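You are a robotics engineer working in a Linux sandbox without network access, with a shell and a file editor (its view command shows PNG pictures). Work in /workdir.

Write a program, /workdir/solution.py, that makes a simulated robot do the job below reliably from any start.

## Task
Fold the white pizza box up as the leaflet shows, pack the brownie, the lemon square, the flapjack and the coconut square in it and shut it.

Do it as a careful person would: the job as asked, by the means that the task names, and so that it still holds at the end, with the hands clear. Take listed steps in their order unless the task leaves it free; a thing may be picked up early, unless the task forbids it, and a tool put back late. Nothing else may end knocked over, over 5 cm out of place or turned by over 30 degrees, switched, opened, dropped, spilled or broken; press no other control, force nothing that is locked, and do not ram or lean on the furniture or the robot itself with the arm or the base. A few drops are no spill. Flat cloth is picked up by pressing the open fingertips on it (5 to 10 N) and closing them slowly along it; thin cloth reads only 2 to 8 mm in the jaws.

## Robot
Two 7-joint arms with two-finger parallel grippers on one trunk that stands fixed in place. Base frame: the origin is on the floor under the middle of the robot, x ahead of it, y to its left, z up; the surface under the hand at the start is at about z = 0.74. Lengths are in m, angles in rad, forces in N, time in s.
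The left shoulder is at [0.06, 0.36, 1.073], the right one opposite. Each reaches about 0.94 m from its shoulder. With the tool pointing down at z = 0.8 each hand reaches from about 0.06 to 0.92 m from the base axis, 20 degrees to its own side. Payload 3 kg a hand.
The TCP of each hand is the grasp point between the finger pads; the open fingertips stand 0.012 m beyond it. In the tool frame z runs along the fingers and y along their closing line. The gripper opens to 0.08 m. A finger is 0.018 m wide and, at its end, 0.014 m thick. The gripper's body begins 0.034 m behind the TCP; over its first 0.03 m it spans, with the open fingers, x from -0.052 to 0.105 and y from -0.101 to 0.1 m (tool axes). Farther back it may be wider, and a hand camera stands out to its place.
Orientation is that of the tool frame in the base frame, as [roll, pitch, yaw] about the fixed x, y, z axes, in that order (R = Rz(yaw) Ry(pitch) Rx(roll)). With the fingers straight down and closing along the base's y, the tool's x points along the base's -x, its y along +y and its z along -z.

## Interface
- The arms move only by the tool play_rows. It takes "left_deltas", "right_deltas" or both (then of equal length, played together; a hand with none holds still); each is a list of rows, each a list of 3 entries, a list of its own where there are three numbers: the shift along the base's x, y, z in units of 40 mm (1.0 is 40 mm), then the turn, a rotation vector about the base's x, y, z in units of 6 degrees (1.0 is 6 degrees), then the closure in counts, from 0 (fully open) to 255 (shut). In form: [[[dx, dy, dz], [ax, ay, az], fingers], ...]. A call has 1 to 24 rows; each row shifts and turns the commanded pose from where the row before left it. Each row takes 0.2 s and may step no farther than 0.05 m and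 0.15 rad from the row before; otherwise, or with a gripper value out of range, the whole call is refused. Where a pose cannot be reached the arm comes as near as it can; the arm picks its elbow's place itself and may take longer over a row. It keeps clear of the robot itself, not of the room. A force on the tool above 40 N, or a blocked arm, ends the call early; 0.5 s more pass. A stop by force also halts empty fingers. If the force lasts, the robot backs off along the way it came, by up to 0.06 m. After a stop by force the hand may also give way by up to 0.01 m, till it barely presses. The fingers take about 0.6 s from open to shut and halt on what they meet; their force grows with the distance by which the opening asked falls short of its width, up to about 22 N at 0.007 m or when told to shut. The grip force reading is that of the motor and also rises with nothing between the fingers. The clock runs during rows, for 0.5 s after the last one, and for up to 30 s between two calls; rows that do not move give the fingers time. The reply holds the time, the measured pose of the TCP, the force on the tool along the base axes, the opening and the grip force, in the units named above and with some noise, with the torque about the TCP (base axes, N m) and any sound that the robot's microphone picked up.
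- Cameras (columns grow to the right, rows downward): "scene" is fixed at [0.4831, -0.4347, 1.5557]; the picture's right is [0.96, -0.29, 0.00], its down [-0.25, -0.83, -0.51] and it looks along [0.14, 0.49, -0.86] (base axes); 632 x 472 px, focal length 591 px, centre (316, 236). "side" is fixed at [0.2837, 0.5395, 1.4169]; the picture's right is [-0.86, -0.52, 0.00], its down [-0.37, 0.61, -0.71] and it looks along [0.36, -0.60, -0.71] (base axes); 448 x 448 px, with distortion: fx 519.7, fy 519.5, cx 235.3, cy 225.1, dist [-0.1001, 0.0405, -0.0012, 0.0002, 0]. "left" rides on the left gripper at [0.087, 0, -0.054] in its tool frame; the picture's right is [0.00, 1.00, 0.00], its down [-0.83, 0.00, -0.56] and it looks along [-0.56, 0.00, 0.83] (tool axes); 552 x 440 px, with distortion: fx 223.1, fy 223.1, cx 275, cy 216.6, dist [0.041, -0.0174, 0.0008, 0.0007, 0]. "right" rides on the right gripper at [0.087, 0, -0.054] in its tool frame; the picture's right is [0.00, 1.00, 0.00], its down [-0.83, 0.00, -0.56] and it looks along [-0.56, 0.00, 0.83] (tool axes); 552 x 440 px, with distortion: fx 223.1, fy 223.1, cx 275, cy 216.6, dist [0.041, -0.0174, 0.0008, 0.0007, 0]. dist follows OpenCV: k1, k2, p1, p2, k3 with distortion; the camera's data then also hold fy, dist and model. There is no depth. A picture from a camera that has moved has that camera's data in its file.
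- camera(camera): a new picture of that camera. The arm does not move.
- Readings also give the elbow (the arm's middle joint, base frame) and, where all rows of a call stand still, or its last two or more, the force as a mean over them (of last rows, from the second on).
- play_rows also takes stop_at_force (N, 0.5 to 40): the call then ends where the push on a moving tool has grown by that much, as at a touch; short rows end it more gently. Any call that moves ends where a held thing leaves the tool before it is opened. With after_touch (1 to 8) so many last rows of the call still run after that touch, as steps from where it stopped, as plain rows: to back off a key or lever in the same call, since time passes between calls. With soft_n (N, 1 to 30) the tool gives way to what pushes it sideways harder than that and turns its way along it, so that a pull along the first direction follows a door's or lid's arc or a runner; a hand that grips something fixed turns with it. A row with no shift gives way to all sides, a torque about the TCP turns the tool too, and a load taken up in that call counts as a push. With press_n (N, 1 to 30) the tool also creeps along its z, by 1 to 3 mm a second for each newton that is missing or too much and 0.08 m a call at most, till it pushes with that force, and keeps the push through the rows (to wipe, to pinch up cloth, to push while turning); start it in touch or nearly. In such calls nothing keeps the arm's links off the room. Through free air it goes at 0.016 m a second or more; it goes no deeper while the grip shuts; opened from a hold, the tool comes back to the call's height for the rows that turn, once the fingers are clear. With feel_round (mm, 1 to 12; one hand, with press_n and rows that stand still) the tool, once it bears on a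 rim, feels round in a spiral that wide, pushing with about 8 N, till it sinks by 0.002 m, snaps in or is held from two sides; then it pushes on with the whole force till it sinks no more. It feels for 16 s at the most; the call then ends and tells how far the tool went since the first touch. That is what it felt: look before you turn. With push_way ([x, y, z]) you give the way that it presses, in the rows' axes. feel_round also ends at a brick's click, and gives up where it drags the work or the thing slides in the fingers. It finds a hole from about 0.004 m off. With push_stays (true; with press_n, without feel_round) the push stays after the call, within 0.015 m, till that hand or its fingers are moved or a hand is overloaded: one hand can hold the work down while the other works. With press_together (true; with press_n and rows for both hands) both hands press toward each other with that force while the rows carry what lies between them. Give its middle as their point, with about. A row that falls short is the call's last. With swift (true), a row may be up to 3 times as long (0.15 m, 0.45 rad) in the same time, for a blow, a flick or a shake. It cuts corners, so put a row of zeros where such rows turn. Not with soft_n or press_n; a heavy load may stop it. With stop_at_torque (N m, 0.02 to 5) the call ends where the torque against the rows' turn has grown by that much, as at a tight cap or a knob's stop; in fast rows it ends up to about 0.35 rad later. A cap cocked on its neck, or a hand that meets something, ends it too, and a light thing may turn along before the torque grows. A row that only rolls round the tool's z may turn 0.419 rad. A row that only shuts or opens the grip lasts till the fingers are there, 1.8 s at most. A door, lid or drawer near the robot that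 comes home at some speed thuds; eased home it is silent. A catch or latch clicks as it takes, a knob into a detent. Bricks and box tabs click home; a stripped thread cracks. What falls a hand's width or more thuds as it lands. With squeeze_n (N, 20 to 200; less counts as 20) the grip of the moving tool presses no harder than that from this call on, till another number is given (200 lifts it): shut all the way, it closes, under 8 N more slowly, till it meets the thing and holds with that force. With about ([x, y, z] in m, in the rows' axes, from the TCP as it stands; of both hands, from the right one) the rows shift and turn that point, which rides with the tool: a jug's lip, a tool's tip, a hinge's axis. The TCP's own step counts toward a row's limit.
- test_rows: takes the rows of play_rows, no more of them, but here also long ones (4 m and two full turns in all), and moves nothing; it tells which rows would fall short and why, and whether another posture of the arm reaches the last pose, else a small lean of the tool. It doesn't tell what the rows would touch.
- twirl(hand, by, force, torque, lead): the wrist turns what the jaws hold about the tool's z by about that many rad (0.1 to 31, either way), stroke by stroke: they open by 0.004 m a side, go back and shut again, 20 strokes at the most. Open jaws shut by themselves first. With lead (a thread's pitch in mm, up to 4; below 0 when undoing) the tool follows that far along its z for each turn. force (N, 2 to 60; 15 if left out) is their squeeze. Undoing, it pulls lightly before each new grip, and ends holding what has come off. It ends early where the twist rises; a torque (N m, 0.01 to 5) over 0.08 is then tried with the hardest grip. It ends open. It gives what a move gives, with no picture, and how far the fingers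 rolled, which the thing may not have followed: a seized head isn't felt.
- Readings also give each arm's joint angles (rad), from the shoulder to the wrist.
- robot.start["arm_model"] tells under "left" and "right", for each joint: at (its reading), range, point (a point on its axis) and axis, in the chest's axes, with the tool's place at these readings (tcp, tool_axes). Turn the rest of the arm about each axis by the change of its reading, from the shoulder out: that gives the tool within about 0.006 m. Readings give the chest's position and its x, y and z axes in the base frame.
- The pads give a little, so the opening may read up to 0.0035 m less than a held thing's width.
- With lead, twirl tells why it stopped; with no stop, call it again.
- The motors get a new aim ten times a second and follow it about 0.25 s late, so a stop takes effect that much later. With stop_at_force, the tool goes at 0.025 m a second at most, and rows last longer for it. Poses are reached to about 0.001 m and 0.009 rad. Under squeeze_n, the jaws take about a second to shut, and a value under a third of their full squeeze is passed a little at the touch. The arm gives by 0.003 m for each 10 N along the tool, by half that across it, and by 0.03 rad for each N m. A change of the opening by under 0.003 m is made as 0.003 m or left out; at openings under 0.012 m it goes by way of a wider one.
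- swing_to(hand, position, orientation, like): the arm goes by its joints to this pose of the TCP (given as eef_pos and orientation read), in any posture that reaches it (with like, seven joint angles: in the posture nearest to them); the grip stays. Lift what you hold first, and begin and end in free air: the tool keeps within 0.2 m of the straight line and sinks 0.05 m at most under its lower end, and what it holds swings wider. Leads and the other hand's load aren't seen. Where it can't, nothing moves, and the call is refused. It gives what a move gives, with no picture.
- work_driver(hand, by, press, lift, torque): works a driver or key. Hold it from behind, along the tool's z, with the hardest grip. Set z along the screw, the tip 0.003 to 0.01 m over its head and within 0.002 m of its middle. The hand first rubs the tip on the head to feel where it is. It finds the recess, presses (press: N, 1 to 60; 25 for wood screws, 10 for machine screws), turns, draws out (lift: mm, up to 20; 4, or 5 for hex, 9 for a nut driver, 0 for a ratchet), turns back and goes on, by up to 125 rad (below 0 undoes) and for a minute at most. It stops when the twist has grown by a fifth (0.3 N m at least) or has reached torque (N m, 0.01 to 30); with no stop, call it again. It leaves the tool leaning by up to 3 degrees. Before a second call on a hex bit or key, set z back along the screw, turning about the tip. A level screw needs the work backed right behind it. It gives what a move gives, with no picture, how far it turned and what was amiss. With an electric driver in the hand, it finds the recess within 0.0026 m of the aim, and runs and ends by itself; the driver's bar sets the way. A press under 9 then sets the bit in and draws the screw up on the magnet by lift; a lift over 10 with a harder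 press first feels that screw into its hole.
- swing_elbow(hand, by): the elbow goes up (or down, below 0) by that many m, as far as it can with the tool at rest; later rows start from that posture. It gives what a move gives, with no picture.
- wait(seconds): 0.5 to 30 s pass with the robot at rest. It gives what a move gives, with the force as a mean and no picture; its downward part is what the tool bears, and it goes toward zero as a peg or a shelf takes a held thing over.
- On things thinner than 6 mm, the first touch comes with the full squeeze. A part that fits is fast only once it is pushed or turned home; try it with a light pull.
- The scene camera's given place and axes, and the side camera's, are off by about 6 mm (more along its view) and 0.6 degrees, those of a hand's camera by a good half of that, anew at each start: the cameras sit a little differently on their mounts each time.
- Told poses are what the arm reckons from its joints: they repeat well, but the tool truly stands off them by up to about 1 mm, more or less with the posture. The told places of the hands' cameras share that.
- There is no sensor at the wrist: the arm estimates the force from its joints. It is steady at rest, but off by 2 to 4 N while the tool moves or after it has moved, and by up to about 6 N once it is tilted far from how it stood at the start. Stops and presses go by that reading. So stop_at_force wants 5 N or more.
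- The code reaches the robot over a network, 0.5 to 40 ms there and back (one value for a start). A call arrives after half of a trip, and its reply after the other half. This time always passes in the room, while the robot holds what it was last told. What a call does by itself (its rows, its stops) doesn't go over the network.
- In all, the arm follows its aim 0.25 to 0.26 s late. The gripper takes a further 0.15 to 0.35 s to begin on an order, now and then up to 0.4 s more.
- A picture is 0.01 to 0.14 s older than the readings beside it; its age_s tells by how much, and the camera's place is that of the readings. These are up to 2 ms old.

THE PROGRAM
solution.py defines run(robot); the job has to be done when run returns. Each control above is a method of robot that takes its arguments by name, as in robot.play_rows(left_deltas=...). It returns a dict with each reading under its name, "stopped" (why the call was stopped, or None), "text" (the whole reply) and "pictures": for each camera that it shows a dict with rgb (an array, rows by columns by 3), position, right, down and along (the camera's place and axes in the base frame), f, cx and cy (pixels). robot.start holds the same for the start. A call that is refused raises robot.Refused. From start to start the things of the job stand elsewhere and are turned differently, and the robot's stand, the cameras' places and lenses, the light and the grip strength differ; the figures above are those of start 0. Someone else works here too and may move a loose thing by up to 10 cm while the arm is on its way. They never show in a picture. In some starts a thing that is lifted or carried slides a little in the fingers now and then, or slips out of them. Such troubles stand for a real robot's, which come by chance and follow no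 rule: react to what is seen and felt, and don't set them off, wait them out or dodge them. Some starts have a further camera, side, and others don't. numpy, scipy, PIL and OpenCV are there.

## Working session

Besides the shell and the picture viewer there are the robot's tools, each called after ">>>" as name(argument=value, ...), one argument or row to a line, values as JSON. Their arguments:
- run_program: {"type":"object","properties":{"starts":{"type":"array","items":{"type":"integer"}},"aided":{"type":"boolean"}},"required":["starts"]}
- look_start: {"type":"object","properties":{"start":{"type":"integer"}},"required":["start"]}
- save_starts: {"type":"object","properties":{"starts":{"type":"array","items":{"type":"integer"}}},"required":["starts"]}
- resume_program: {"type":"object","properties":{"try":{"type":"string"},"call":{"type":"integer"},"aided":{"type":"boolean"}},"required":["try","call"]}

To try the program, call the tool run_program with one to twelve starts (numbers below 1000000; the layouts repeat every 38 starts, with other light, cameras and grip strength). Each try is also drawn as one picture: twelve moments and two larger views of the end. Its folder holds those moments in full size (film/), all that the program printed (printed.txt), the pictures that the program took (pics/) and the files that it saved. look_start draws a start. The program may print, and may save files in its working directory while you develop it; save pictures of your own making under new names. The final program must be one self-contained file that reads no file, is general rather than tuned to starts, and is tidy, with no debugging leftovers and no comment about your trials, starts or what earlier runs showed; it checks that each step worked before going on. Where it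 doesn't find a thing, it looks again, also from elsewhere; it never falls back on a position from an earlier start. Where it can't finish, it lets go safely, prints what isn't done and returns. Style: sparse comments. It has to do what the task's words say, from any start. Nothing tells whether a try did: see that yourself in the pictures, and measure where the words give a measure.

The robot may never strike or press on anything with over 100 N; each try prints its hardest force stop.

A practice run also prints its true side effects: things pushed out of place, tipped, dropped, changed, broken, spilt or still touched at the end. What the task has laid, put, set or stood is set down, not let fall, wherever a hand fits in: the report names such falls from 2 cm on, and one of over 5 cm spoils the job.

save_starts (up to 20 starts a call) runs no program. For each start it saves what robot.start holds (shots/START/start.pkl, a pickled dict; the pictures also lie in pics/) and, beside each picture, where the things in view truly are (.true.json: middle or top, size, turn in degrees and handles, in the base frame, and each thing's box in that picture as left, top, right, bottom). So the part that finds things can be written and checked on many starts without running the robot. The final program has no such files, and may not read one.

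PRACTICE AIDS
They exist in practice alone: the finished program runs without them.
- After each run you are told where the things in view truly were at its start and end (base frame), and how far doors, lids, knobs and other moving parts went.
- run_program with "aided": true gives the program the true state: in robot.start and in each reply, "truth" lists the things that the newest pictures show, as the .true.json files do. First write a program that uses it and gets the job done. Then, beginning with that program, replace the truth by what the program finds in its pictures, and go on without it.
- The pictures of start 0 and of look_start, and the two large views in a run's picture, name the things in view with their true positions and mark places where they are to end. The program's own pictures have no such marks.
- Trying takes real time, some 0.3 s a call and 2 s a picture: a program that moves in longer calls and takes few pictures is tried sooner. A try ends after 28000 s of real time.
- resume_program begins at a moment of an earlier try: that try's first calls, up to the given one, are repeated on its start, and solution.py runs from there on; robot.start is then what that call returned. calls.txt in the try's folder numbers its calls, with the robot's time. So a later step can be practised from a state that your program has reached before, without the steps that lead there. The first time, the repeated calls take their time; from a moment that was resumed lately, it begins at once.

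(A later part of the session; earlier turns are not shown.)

View /workdir/pics/v.png

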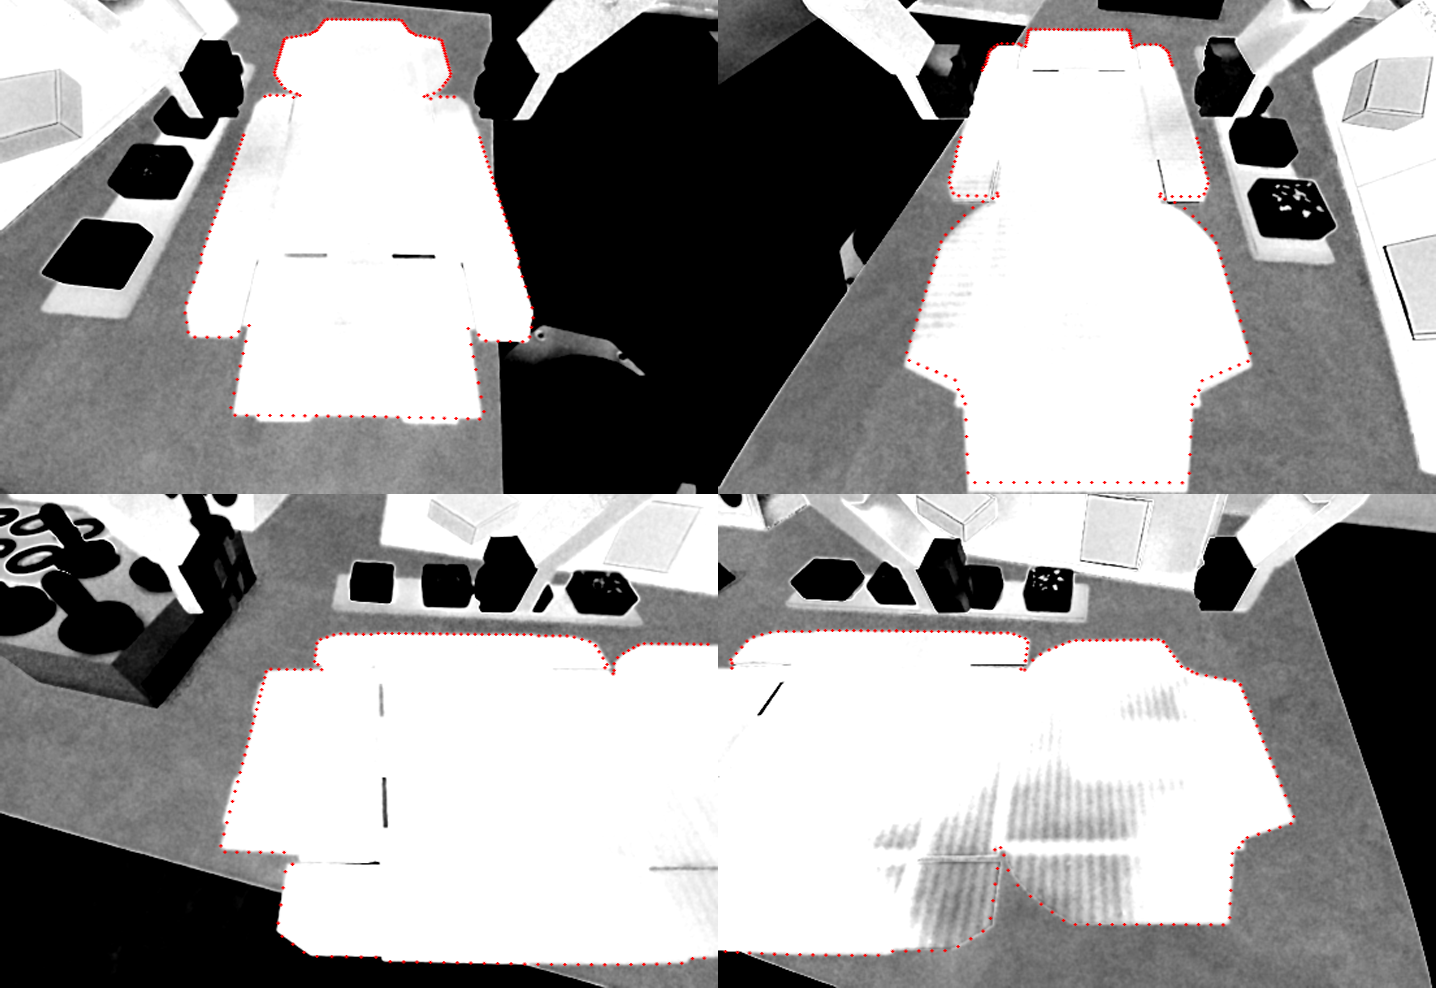

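```bash
cd /workdir; cat src/core.py; cat src/debug.py; cat src/aid.py
```

```text
import re

import cv2
import numpy as np
from scipy import ndimage, optimize
from scipy.spatial.transform import Rotation

# The work frame has its origin on the table under the middle of the box's floor,
# X away from the robot, Y toward the box's front wall and Z up.
EX, EY, EZ = np.eye(3)
CARD = 0.003
TIP = 0.012
FINGER = 0.014
GIVE, DRIFT = 0.00055, 0.00016
SHOULDERS = {'left': np.array([0.06, 0.36, 1.073]), 'right': np.array([0.06, -0.36, 1.073])}
FRONT, BACK = 'front hand', 'back hand'
SHUT, OPEN = 255, 0


class Trouble(Exception):
    """A step that could not be done."""


def vec(*values):
    return np.array(values, float)


def cos(degrees):
    return np.cos(np.radians(degrees))


def sin(degrees):
    return np.sin(np.radians(degrees))


def turn(axis, degrees):
    return Rotation.from_rotvec(np.asarray(axis) * np.radians(degrees)).as_matrix()


def counts(opening):
    return int(np.clip(round(255 * (1 - opening / 0.08)), 0, 255))


def posture(camera, toward=EX, lean=0.0):
    """Fingers down, hand camera on the side `camera`, wrist leaning `toward`."""
    upright = np.column_stack([camera, np.cross(-EZ, camera), -EZ])
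    return turn(np.cross(EZ, toward), lean) @ upright


class Hands:
    """Moves the midpoint between the fingertips, in the work frame."""

    batch = 24

    def __init__(self, robot):
        self.robot = robot
        self.reply = robot.start
        self.aims = {arm: self.measured(arm) for arm in ('left', 'right')}
        self.grips = {arm: counts(self.reply[arm + '_opening']) for arm in self.aims}
        self.set_frame(np.zeros(3), 0.0, False)

    def set_frame(self, origin, yaw, mirrored):
        self.origin, self.yaw, self.mirrored = np.array(origin, float), yaw, mirrored
        self.flip = np.diag([1.0, -1.0 if mirrored else 1.0, 1.0])
        self.axes = turn(EZ, yaw) @ self.flip
        self.arm = dict(zip((FRONT, BACK), ('right', 'left') if mirrored else ('left', 'right')))

    def measured(self, arm):
        return (np.array(self.reply[arm + '_eef_pos']),
                Rotation.from_euler('xyz', self.reply[arm + '_orientation']).as_matrix())

    def to_work(self, tcp, axes):
        return self.axes.T @ (tcp + TIP * axes[:, 2] - self.origin), self.axes.T @ axes @ self.flip

    def to_base(self, tip, axes):
        axes = self.axes @ axes @ self.flip
        return self.origin + self.axes @ tip - TIP * axes[:, 2], axes

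    def aim(self, hand):
        return self.to_work(*self.aims[self.arm[hand]])

    def at(self, hand):
        return self.to_work(*self.measured(self.arm[hand]))

    def force(self, hand):
        return self.axes.T @ np.array(self.reply[self.arm[hand] + '_force'])

    def read(self, hand, what):
        return self.reply[self.arm[hand] + '_' + what]

    def track(self, hand, points, step):
        """Base-frame (tcp, axes, grip) for each row through points of (tip[, axes[, grip]])."""
        tip, axes = self.aim(hand)
        grip, rows = self.grips[self.arm[hand]], []
        for point in points:
            new_tip, new_axes, new_grip = (*point, None, None)[:3]
            new_axes = axes if new_axes is None else new_axes
            grip = grip if new_grip is None else new_grip
            spin = Rotation.from_matrix(new_axes @ axes.T).as_rotvec()
            angle = np.linalg.norm(spin)
            count = max(1, int(np.ceil(max(np.linalg.norm(new_tip - tip) / step, angle / 0.145) - 1e-6)))
            for part in np.arange(1, count + 1) / count:
                between = Rotation.from_rotvec(spin * part).as_matrix() @ axes
                rows.append((*self.to_base(tip + (new_tip - tip) * part, between), grip))
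            tip, axes = new_tip, new_axes
        return rows

    def deltas(self, arm, rows):
        tcp, axes = self.aims[arm]
        out = []
        for new_tcp, new_axes, grip in rows:
            spin = Rotation.from_matrix(new_axes @ axes.T).as_rotvec(degrees=True)
            out.append([((new_tcp - tcp) / 0.04).tolist(), (spin / 6).tolist(), int(grip)])
            tcp, axes = new_tcp, new_axes
        return out

    def play(self, paths, step=0.045, free=False, carrying=False, **options):
        """Plays a path for each hand; tells whether a touch ended it."""
        tracks = {self.arm[hand]: self.track(hand, points, step) for hand, points in paths.items()}
        length = max(map(len, tracks.values()))
        for rows in tracks.values():
            rows += rows[-1:] * (length - len(rows))
        first = 0
        while first < length:
            parts = {arm: rows[first:first + self.batch] for arm, rows in tracks.items()}
            self.reply = self.robot.play_rows(
                **{arm + '_deltas': self.deltas(arm, rows) for arm, rows in parts.items()}, **options)
            stopped = self.reply['stopped']
            for arm, rows in parts.items():
                self.update_aim(arm, rows, stopped, free)
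            self.log(paths)
            short = re.search(r'.*out of reach.*', self.reply['text'])
            if short:
                self.aims.update({arm: self.measured(arm) for arm in parts})
                raise Trouble(short.group())
            if not stopped:
                first += self.batch
            elif 'as was asked' in stopped:
                return True
            elif 'left the tool' in stopped and not carrying:
                first += int(re.search(r'row (\d+)', stopped).group(1))
            else:
                raise Trouble(stopped)
        return False

    def update_aim(self, arm, rows, stopped, free):
        tcp, axes = self.measured(arm)
        row = re.search(r'row (\d+)', stopped or '')
        goal, goal_axes, self.grips[arm] = rows[min(int(row.group(1)), len(rows)) - 1 if row else -1]
        if stopped and 'as was asked' in stopped:
            way = goal - self.aims[arm][0]
            self.aims[arm] = goal + way * ((tcp - goal) @ way) / max(way @ way, 1e-12), goal_axes
        elif stopped or np.linalg.norm(tcp - goal) > 0.02:
            self.aims[arm] = tcp, axes
        elif free:
            # In free air the reading corrects what stops have left of error in the aim.
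            share = 1.0 if np.linalg.norm(tcp - goal) > 0.0012 else 0.5
            slip = Rotation.from_matrix(axes @ goal_axes.T).as_rotvec()
            self.aims[arm] = goal + share * (tcp - goal), Rotation.from_rotvec(slip / 2).as_matrix() @ goal_axes
        else:
            self.aims[arm] = goal, goal_axes

    def log(self, paths):
        pass

    def follow(self, hand, points, **options):
        return self.play({hand: points}, **options)

    def shift(self, hand, by, grip=None, **options):
        return self.follow(hand, [(self.aim(hand)[0] + by, None, grip)], **options)

    def touch(self, hand, by, force=5.0, step=0.002):
        return self.shift(hand, by, step=max(step, np.linalg.norm(by) / 23), stop_at_force=force)

    def press(self, hand, force):
        """Presses down, and goes on pressing till the hand is moved."""
        arm, height = self.arm[hand], self.at(hand)[0][2]
        outward = (self.aims[arm][0] - SHOULDERS[arm]) * vec(1, 1, 0)
        # A pressing arm slides away from its shoulder; the aim takes that back.
        back = -DRIFT * max(force - self.force(hand)[2], 0) * self.axes.T @ outward / np.linalg.norm(outward)
        self.follow(hand, [(self.aim(hand)[0] + part * back,) for part in (0.4, 0.8, 1.0)],
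                    press_n=force, push_way=[0, 0, -1], push_stays=True)
        self.aims[arm][0][2] = self.measured(arm)[0][2] - GIVE * force
        if self.force(hand)[2] < force / 2 or self.at(hand)[0][2] < height - 0.009:
            raise Trouble(f'the {hand} finds nothing firm to press on')

    def route(self, hand, tip, axes, grip=None, height=0.085):
        """Up, across at `height`, and down to the pose."""
        here = self.aim(hand)[0]
        points = [(vec(*here[:2], height),)] if here[2] < height - 0.003 else []
        points.append((vec(*tip[:2], max(height, tip[2])), axes, grip))
        return points + ([(tip,)] if tip[2] < height else [])

    def travel(self, goals, height=0.085):
        """Takes each hand through free air to its goal of (tip, axes[, grip])."""
        self.play({hand: self.route(hand, *goal, height=height) for hand, goal in goals.items()}, free=True)
        for limit in (0.0012, 0.004):
            off = {hand: [goal] for hand, goal in goals.items()
                   if np.linalg.norm(self.at(hand)[0] - goal[0]) > limit}
            if off and limit > 0.002:
                raise Trouble(f'the {next(iter(off))} does not reach its place')
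            if off:
                self.play(off, free=True)

    def reaches(self, hand, poses):
        arm = self.arm[hand]
        rows = [(*self.to_base(*pose), self.grips[arm]) for pose in poses]
        return 'fall short' not in self.robot.test_rows(**{arm + '_deltas': self.deltas(arm, rows)})['text']

    def wait(self, seconds):
        self.reply = self.robot.wait(seconds=seconds)


import pickle
np.set_printoptions(precision=1, suppress=True, linewidth=200)
SHORT = {'lid flap':'flap','lid':'lid','right lid wing':'wingN','left lid wing':'wingF','right back ear':'bEN','left back ear':'bEF','right front ear':'fEN','left front ear':'fEF','inner wall':'inner','wall top':'top','front wall':'front','back wall':'back','right side':'sideN','left side':'sideF'}
LOOK = []
DEV = {}
LOG = open('log.txt', 'w', buffering=1)
def state(s, L=None):
    out = ''
    for t in (L or s.reply).get('truth', []):
        n = t['name'].replace('white pizza box','').strip()
        if n == '': out = 'box%s %d t%d '%(np.round(s.axes.T@(np.array(t['centre'])-s.origin)*1000).astype(int), t['yaw'], t['tilt']) + out
        elif n in SHORT and abs(t['now']) > 0.5: out += ('%s=%.'+str(DEV.get('digits',0))+'f ')%(SHORT[n], t['now'])
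    return out
def _log(s, paths):
    import inspect
    L = s.reply
    who = [f.function for f in inspect.stack()[2:8] if f.function not in ('follow','shift','travel','play','run','<module>','_run_code','_run_module_as_main','touch')][:2]
    extra = [l for l in L['text'].split('\n') if l.split(':')[0] not in L and 'joints allow a turn' not in l]
    snd = {k:v for k,v in L.items() if re.search('sound|heard|hear|short', k)}
    print(s.robot.n, '%.0fs'%L['t'], '/'.join(who), *['%s%s e%s F%s o%.1f'%(h[0].upper(), s.at(h)[0]*1000, (s.at(h)[0]-s.aim(h)[0])*1000, s.force(h), s.read(h,'opening')*1000) for h in paths], *['(%s z%.1f F%s)'%(h[0], s.at(h)[0][2]*1000, np.round(s.force(h)).astype(int)) for h in (FRONT,BACK) if h not in paths],
          ('TOUCH' if 'as was asked' in L['stopped'] else L['stopped'][:200]) if L['stopped'] else '', extra or '', snd or '', state(s), file=LOG)
Hands.log = _log
class Counted:
    def __init__(s, robot): s.r = robot; s.n = 0; s.start = robot.start; s.Refused = robot.Refused
    def __getattr__(s, k):
        def f(**kw):
            s.n += 1
            return getattr(s.r, k)(**kw)
        return f
def note(h, *a):
    if LOOK: snap(h, *LOOK)
    print('#', h.robot.n, *a, state(h), file=LOG)
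def snap(h, *cams):
    for c in cams: r = h.robot.camera(camera=h.arm.get(c, c))
    if 'truth' in r: h.reply = dict(h.reply, truth=r['truth'])
    return r['pictures'][h.arm.get(c, c)]
def true_frame(h):
    t = [t for t in h.reply['truth'] if t['name'] == 'white pizza box'][0]
    yaw = (t['yaw'] + 360) % 360 - 180
    mirrored = abs(yaw) > 90
    h.set_frame([*t['centre'][:2], 0.74], t['yaw'] if mirrored else yaw, mirrored)
def resume(robot):
    robot = Counted(robot)
    if 'left_opening' not in robot.start: robot.start = robot.wait(seconds=0.5)
    h = Hands(robot)
    if any(t["name"] == "white pizza box" for t in h.reply["truth"]): true_frame(h)
    for arm in h.aims:
        fz = h.reply[arm+'_force'][2]
        if fz > 7: h.aims[arm] = h.aims[arm][0]-GIVE*fz*EZ, h.aims[arm][1]
    return h
def guarded(f):
    def run(robot):
        import traceback
        h = resume(robot)
        try: f(h)
        except Exception: tb=traceback.format_exc(); print(re.findall(r'line (\d+), in (\w+)',tb)[1:], tb.split('\n')[-2], file=LOG); print(tb.split('\n')[-2])
        note(h, 'end')
    return run
def find_cake(h, name):
    t = [t for t in h.reply['truth'] if t['name'] == name]
    if not t:
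        snap(h, 'scene'); t = [t for t in h.reply['truth'] if t['name'] == name]
    if not t:
        snap(h, 'side'); t = [t for t in h.reply['truth'] if t['name'] == name]
    t = t[0]
    way = h.axes.T @ turn(EZ, t['yaw']) @ EX
    p = h.axes.T @ (vec(*t['centre']) - 0.011*EZ - h.origin)
    print('   cake', name, p*1000, round(np.degrees(np.arctan2(way[1], way[0]))), 'tilt', t['tilt'], file=LOG)
    return p, np.degrees(np.arctan2(way[1], way[0]))


TRUTH, SHOTS = {}, []
def shoot(h, tag, *cams):
    for c in cams:
        p = snap(h, c)
        for t in h.reply['truth']: TRUTH[t['name']] = t
        SHOTS.append(dict(tag=tag, cam=h.arm.get(c, c), pic=p, truth=h.reply['truth'], frame=(h.origin, h.yaw, h.mirrored),
                          tool={a: h.measured(a) for a in ('left', 'right')}))
    h.reply = dict(h.reply, truth=list(TRUTH.values()))
    pickle.dump(SHOTS, open('shots.pkl', 'wb'))

def true_frame(h):
    for t in h.reply['truth']: TRUTH[t['name']] = t
    t = TRUTH['white pizza box']
    yaw = (t['yaw'] + 360) % 360 - 180
    mirrored = abs(yaw) > 90
    h.set_frame([*t['centre'][:2], 0.74], t['yaw'] if mirrored else yaw, mirrored)

def look(h, tag):
    h.travel({FRONT: (vec(-0.02, 0.10, 0.15), posture(-EX), OPEN), BACK: (vec(-0.02, -0.19, 0.15), posture(-EX), OPEN)}, height=0.15)
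    shoot(h, tag, FRONT, BACK)
    note(h, 'LOOK', tag)
    true_frame(h)

def survey(h):
    h.set_frame([0, 0, 0.74], 0, False)
    h.travel({FRONT: (vec(0.5, 0.22, 0.27), posture(-EX, EX, 10), OPEN), BACK: (vec(0.5, -0.25, 0.27), posture(-EX, EX, 10), OPEN)}, height=0.27)
    shoot(h, 'survey', FRONT, BACK, 'scene')
    true_frame(h)
    h.travel({FRONT: (vec(0, 0.10, 0.16), posture(EY), OPEN), BACK: (vec(0, -0.21, 0.16), posture(-EY), OPEN)}, height=0.2)
    shoot(h, 'outer', FRONT, BACK)
    true_frame(h)
    look(h, 'flat')

def go_to(h, x, y):
    goal = h.axes.T @ (vec(x, y, 0.74) - h.origin)
    yaw = -h.yaw * (-1 if h.mirrored else 1)
    note(h, 'drag', goal * 1000, yaw)
    if np.hypot(*goal[:2]) > 0.008 or abs(yaw) > 3:
        drag(h, goal[0], goal[1], yaw)
        look(h, 'dragged')
        note(h, 'left over', (vec(x, y, .74) - h.origin) * 1000, h.yaw)

def places(h):
    L = None
    for n, d in (('stick holder', (-.075, -.038)),):
        if n in TRUTH: L = np.array(TRUTH[n]['centre'][:2]) + d
    if L is None: L = vec(.613, .227)
    C = np.array([TRUTH[n]['centre'][:2] for n in PLACES])
    return L, C
```

```bash
cd /workdir; cat src/fold.py; cat src/lid.py; cat src/shut.py
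```

```text
class Panel:
    """A panel by a point of its crease, its direction when flat and its length."""

    def __init__(self, x, y, out, length):
        self.crease, self.out, self.length = vec(x, y, CARD / 2), out, length

    def way(self, angle):
        return cos(angle) * self.out + sin(angle) * EZ

    def point(self, angle, radius, off=0.0):
        """The point at `radius` from the crease and `off` outside the panel's middle plane."""
        return self.crease + radius * self.way(angle) + off * self.way(angle - 90)

    def pad_at(self, corner, lean, opening, camera):
        """The pose that has the end of the outer finger's pad at `corner`."""
        return corner - opening / 2 * self.way(-lean), posture(camera, self.out, lean), counts(opening)


def outer_side(hand):
    return EY if hand == FRONT else -EY


def above_card(hand, x, y):
    return vec(x, y, CARD + 0.008), posture(outer_side(hand)), OPEN


def hold_down(hands, hand, force=20):
    hands.shift(hand, -0.008 * EZ)
    hands.press(hand, force)


LIFT_OPENING, LIFT_LEAN = 0.05, 4.0


def before_edge(panel, camera):
    return panel.pad_at(panel.point(0, panel.length + 0.005, -0.006), LIFT_LEAN, LIFT_OPENING, camera)


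def lift_edge(hands, hand, panel, camera, top, give=0.002):
    """Folds a panel up to the angle `top` with a finger pad pressed on its free edge."""
    def pose(angle, radius, sink):
        corner = panel.point(angle, radius, np.interp(angle, [60, 150], [0, 0.0015])) - sink * EZ
        return panel.pad_at(corner, np.interp(angle, [15, 60], [LIFT_LEAN, 15]), LIFT_OPENING, camera)

    push, sink = 0.004, 0.0022
    hands.follow(hand, [pose(0, panel.length + 0.005, -0.002), *[pose(0, panel.length + 0.005, sink)] * 2,
                        pose(0, panel.length + 0.001, sink), pose(0, panel.length - push, sink)])
    # The finger's give tells how hard its pad bears on the edge.
    push += np.clip(2.2 * (give - hands.read(hand, 'opening') + LIFT_OPENING), -0.002, 0.004)
    path = [pose(0, panel.length - push, sink)] * 2
    for angle in (4, 9, *np.linspace(15, top, max(int(top / 9), 2))):
        radius = panel.length - np.interp(angle, [30, 80, 110, 150], [push, 0.003, 0.003, 0])
        path.append(pose(angle, radius, np.interp(angle, [0, 40, 80], [sink, sink, 0])))
    hands.follow(hand, path)


def fold_ear(hands, side, end):
    hand, holder = (FRONT, BACK) if end > 0 else (BACK, FRONT)
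    ear = Panel(side * (0.104 if end > 0 else 0.114), end * 0.083, end * EY, 0.0595 if end > 0 else 0.055)
    hands.travel({hand: before_edge(ear, -EX), holder: above_card(holder, side * 0.06, -0.19 if end > 0 else 0.128)})
    hold_down(hands, holder)
    lift_edge(hands, hand, ear, -EX, 165)
    hands.wait(1.5)
    note(hands, 'pressed')
    hands.shift(hand, 0.07 * EZ, step=0.02)
    note(hands, 'rest')


def push_side(hands, hand, side, force, first=0.0):
    """Stands a side up by a fingertip on the cut-off corner of an ear, and keeps pressing on it."""
    wall = Panel(side * 0.0817, 0.083 * outer_side(hand)[1], side * EX, 0.0463)
    shoulder, reach, grip, ahead = (0.040, -FINGER, SHUT, 0.006) if hand == FRONT else (0.035, 0.04, OPEN, 0.001)

    def pose(angle, gap=0.0):
        corner = wall.point(angle, wall.length - 0.003, -shoulder - 0.006) + gap * wall.way(angle + 27)
        if angle > 63:
            corner[2] = wall.point(angle, wall.length, -shoulder)[2]
        if not gap:
            corner -= np.interp(angle, [0, 40, 63, 90], [0.001, 0.003, 0.005, 0.007]) * EZ
            corner -= np.interp(angle, [50, 90], [0, ahead]) * wall.out
        return corner - reach * wall.out, posture(outer_side(hand)), grip

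    hands.travel({hand: pose(first, 0.007)}, height=0.09)
    hands.follow(hand, [pose(angle) for angle in np.linspace(first, 90, int(2 + (90 - first) / 8))])
    if hands.force(hand)[2] < 4:
        raise Trouble('the side did not come up')
    hands.press(hand, force)


def raise_sides(hands):
    hands.travel({BACK: above_card(BACK, 0.0, -0.15), FRONT: (vec(0.14, 0.083, 0.09), posture(EY), SHUT)})
    hold_down(hands, BACK, 28)
    push_side(hands, FRONT, 1, 14)
    hands.wait(1.5)
    note(hands, 'far side held')
    push_side(hands, FRONT, -1, 16)
    note(hands, 'near side held')
    push_side(hands, BACK, 1, 28, 40)
    note(hands, 'sides')


def roll_pose(wall, fold, lean, opening):
    """The pose that has the back of the inner finger on the outside of the inner wall."""
    front = Panel(0.0, 0.0867, EY, 0.048)
    hinge = front.point(wall, 0.048) + 0.0066 * front.way(wall + fold / 2)
    slope = wall + fold
    edge = hinge + 0.0452 * front.way(slope) + CARD / 2 * front.way(slope - 90)
    corner = edge - 0.011 * front.way(max(slope, 90 - lean))
    return corner + (FINGER + opening / 2) * front.way(-lean), posture(-EX, EY, lean), counts(opening)


def roll_front(hands):
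    inner = Panel(0.0, 0.1395, EY, 0.047)
    hands.travel({FRONT: before_edge(inner, -EX)}, height=0.09)
    note(hands, 'released')
    lift_edge(hands, FRONT, inner, -EX, 70)
    hands.shift(FRONT, 0.04 * EY + 0.015 * EZ)
    note(hands, 'inner lifted')
    tip, axes, grip = roll_pose(0, 22, 5, 0.035)
    hands.travel({FRONT: (tip + 0.012 * EY, axes, grip)}, height=0.06)
    steps = [(0, 24, 5), (3, 32, 8), (10, 42, 12), (20, 52, 16), (30, 58, 20), (40, 62, 22), (50, 65, 22),
             (60, 68, 22), (70, 70, 22), (80, 73, 22), (90, 76, 22)]
    path = [roll_pose(*step, 0.035) for step in steps]
    path += [(vec(0, y, z), posture(-EX, EY, lean)) for y, z, lean in
             ((0.074, 0.049, 22), (0.074, 0.042, 18), (0.073, 0.035, 14), (0.072, 0.027, 12), (0.072, 0.019, 12))]
    hands.follow(FRONT, path)
    note(hands, 'rolled')
    for opening, lean in ((0.026, 9), (0.017, 5), (0.008, 2)):
        hands.follow(FRONT, [(vec(0, 0.0882 - max(opening, 0.0096) / 2, 0.019), posture(-EX, EY, lean), counts(opening))] * 3)
    note(hands, 'closed')


def latch(hands):
    """Pushes the wall's top down with the palm till the tabs click into their slots."""
    hands.follow(BACK, [(vec(*hands.at(BACK)[0][:2], 0.06),)], step=0.01, free=True)
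    hands.follow(FRONT, [(vec(0, 0.0832, 0.019), posture(-EX, EY, 0), counts(0.0098))] * 5)
    clicks = 0
    for height in (0.007, 0.0, -0.005, -0.008, -0.011):
        hands.follow(FRONT, [(vec(0, 0.0832, height),)] * 2, step=0.004)
        clicks += hands.reply.get('heard', '').count('click')
        if clicks >= 2 or hands.force(FRONT)[2] > 32:
            break
    hands.follow(FRONT, [(vec(0, 0.0834, 0.009), None, counts(0.06))] * 4)
    hands.shift(FRONT, 0.07 * EZ, free=True)
    note(hands, 'clicks', clicks)
    return clicks >= 2


def drag(hands, x, y, yaw):
    """Slides the box by two fingertips on its lid, till its floor is at (x, y) and turned by `yaw`."""
    spot = vec(0, -0.165, CARD + 0.008)
    hands.travel({BACK: (spot, posture(-EY), OPEN)}, height=0.09)
    hold_down(hands, BACK, 10)
    spot[2] = hands.aim(BACK)[0][2]
    parts = np.linspace(0, 1, 3 + int(max(np.hypot(x, y) / 0.01, abs(yaw) / 3)))[1:]
    path = [(part * vec(x, y, 0) + turn(EZ, part * yaw) @ spot, turn(EZ, part * yaw) @ posture(-EY)) for part in parts]
    hands.follow(BACK, path, press_n=10, push_way=[0, 0, -1])
    hands.shift(BACK, 0.03 * EZ, step=0.01, free=True)



def bend_rim(hands, panel, side, top=38):
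    """Starts the fold of a wing or the flap: it is held flat while the box is swung up about its crease."""
    wing = abs(panel.out[0]) > 0.5
    lean = posture(-EY, panel.out, 15)
    foot = 0.0145 if wing else 0.0093
    stand = panel.crease + (0.023 - foot) * panel.out + (0.0095 + foot * sin(15)) * EZ
    grip = vec(side * 0.0822, -0.035, 0.028)
    hands.travel({BACK: (stand, lean, SHUT if wing else counts(0.05)), FRONT: (grip, posture(EY), counts(0.03))}, height=0.09)
    hold_down(hands, BACK, 26)
    hands.follow(FRONT, [(grip, None, SHUT)])
    note(hands, 'gripped')
    pivot = panel.crease + (0.006 * panel.out - CARD / 2 * EZ if wing else 0)
    axis = np.cross(EZ, panel.out)

    def pose(angle):
        return pivot + turn(axis, angle) @ (grip - pivot), turn(axis, angle if wing else angle / 2) @ posture(EY)

    angles = np.linspace(0, top, 11)
    hands.follow(FRONT, [pose(angle) for angle in angles])
    hands.wait(1.0)
    note(hands, 'bent')
    hands.follow(FRONT, [pose(angle) for angle in np.linspace(top, 18, 4)])
    hands.shift(BACK, 0.04 * EZ, step=0.01)
    note(hands, 'let go')
    hands.follow(FRONT, [pose(angle) for angle in (13, 8, 4, 1, 0)] + [(grip, None, counts(0.04))])
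    hands.shift(FRONT, 0.06 * EZ)
    note(hands, 'rest')


def fold_rim(hands, panel, top, seconds):
    """Folds a started wing or flap over, while the other hand holds the lid flat."""
    wing = abs(panel.out[0]) > 0.5
    aside = turn(EX, 8 if wing else 0)

    def pose(angle, gap=0.0):
        lean = np.interp(angle, [20, 50, 100, 160], [8, 15, 15, 5])
        corner = panel.point(angle, panel.length, CARD / 2) - 0.008 * panel.way(max(angle, 90 - lean))
        corner += (gap - np.interp(angle, [90, 130], [0.003, 0])) * panel.out - np.interp(angle, [100, 160], [0, 0.004]) * EZ
        corner[2] = max(corner[2], 0.002 + 0.018 * sin(lean))
        reach = -0.037 if wing else 0.009
        return (corner + reach * aside @ panel.way(-lean), aside @ posture(-EY, panel.out, lean),
                counts(0.074 if wing else 0.05))

    holder = vec(0, -0.168, 0.014), posture(EY, EY, 15), counts(0.056)
    hands.travel({BACK: pose(17, 0.014), FRONT: holder}, height=0.09)
    hold_down(hands, FRONT, 26)
    hands.follow(BACK, [pose(17, 0.005), pose(17), pose(21, -0.001)] + [pose(angle) for angle in np.linspace(27, top, int(top / 10))])
    hands.wait(seconds)
    note(hands, 'pressed')
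    hands.follow(BACK, [pose(angle, 0.003) for angle in np.linspace(top, top * 0.45, 4)[1:]] + [(pose(top * 0.4, 0.003)[0] + 0.05 * EZ,)])
    hands.follow(FRONT, [holder], step=0.01)
    note(hands, 'rest')


FAR_WING, NEAR_WING = Panel(0.077, -0.266, EX, 0.04), Panel(-0.077, -0.266, -EX, 0.04)
FLAP = Panel(0.0, -0.2976, -EY, 0.04)


def behind(y, z, lean):
    """The pose that has the front corners of the back hand's fingertips at (y, z)."""
    return vec(0, y, z) - 0.009 * vec(0, cos(lean), sin(lean)), posture(-EY, -EY, lean), counts(0.06)


def before(y, z, lean):
    """The pose that has the inner corners of the front hand's fingertips at (y, z)."""
    return vec(0, y, z) + 0.009 * vec(0, cos(lean), -sin(lean)), posture(EY, EY, lean), counts(0.06)


def astride(lean):
    """The back hand's pose with its fingers on the box's back corner and its body over the lid."""
    along, ahead = vec(0, sin(lean), cos(lean)), vec(0, cos(lean), -sin(lean))
    return vec(0, -0.0865, 0.0505) - 0.041 * along - 0.009 * ahead, posture(-EY, EY, lean)


def under_lid(angle, radius=0.194):
    return behind(-0.0867 - radius * cos(angle), radius * sin(angle), np.interp(angle, [8, 19, 50], [25, 40, 50]))


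DOWN_THE_LID = [(-0.084, 0.15, 50), (-0.086, 0.115, 42), (-0.101, 0.095, 25), (-0.101, 0.036, 25)]


def stand_lid(hands, first):
    """Gets behind the lid, which rests above the angle `first`, and pushes the back wall upright."""
    hands.travel({BACK: under_lid(first, 0.245)}, height=0.23)
    hands.follow(BACK, [under_lid(first + 1, 0.205)] + [under_lid(angle) for angle in np.linspace(first + 6, 90, (96 - first) // 7)])
    note(hands, 'upright')
    hands.follow(BACK, [behind(*place) for place in DOWN_THE_LID], step=0.015)
    note(hands, 'back wall')


def raise_lid(hands, top=65):
    """Breaks the back crease in, so that the lid stays half raised."""
    hinge, wing, wall = vec(0, -0.0867, CARD / 2), vec(-0.0755, -0.24, 0.026), vec(0.0822, 0.02, 0.03)
    hands.travel({BACK: (wing, posture(-EY), counts(0.03)), FRONT: (wall, posture(EY, EY, 15), counts(0.03))})
    hands.play({BACK: [(wing, None, SHUT)], FRONT: [(wall, None, SHUT)]})
    hands.shift(FRONT, -0.004 * EZ)

    def pose(angle):
        return hinge + turn(-EX, angle) @ (wing - hinge), turn(-EX, angle * 0.4) @ posture(-EY)

    hands.follow(BACK, [pose(angle) for angle in np.linspace(0, top, 12)] + [pose(top)] * 4)
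    note(hands, 'raised')
    hands.follow(BACK, [pose(angle) for angle in np.linspace(top, 33, 4)] + [(*pose(33), counts(0.03))])
    hands.shift(BACK, vec(0, 0.01, 0.06))
    stand_lid(hands, 7)
    hands.wait(1.0)
    hands.follow(BACK, [behind(*place) for place in DOWN_THE_LID[::-1]] + [under_lid(angle) for angle in (85, 70, 55, 40)]
                 + [under_lid(33), under_lid(30, 0.25)], step=0.03)
    hands.follow(FRONT, [(wall, None, counts(0.04))])
    hands.shift(FRONT, 0.06 * EZ, free=True)
    note(hands, 'half raised')


def shut_lid(hands):
    hands.travel({FRONT: before(0.0836, 0.063, 40)}, height=0.1)
    hands.shift(FRONT, -0.010 * EZ)
    hands.shift(FRONT, -0.002 * EZ - 0.002 * EY)
    hands.press(FRONT, 20)
    stand_lid(hands, 30)
    hands.follow(BACK, [behind(-0.0865, 0.036, 20), behind(-0.0865, 0.036, 0), behind(-0.0865, 0.024, 0)], step=0.006)
    note(hands, 'half shut')
    hands.follow(FRONT, [before(0.09, 0.064, 40), before(0.13, 0.08, 30), before(0.15, 0.09, 8)], step=0.01, free=True)
    note(hands, 'free')
    hands.follow(BACK, [astride(0)], step=0.005)
    note(hands, 'lower')
    hands.follow(FRONT, [before(0.125, 0.068, 8)], free=True)
    hands.follow(FRONT, [before(0.10, 0.068, 8), before(0.087, 0.062, 8)], step=0.006)
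    note(hands, 'touched')
    hands.follow(FRONT, [before(0.0735, 0.057, 8)], step=0.005)
    note(hands, 'pushed')
    for lean, y in ((11, 0.0735), (17, 0.0735), (22, 0.077), (22, 0.095)):
        hands.play({BACK: [astride(lean)] * 3, FRONT: [before(y, 0.057, 8)] * 3})
        note(hands, 'tuck', lean)
    hands.follow(FRONT, [before(0.095, 0.08, 15), before(0.05, 0.08, 15), before(0.05, 0.06, 15)], step=0.01)
    note(hands, 'on top')
    hands.press(FRONT, 15)
    note(hands, 'pressed')
    hands.follow(BACK, [(astride(20)[0] + vec(0, -0.015, 0.015), astride(10)[1]), (vec(0, -0.17, 0.1), posture(-EY))], step=0.01)
    note(hands, 'back off')
    hands.shift(FRONT, 0.05 * EZ, step=0.005, free=True)
    note(hands, 'front off')
```

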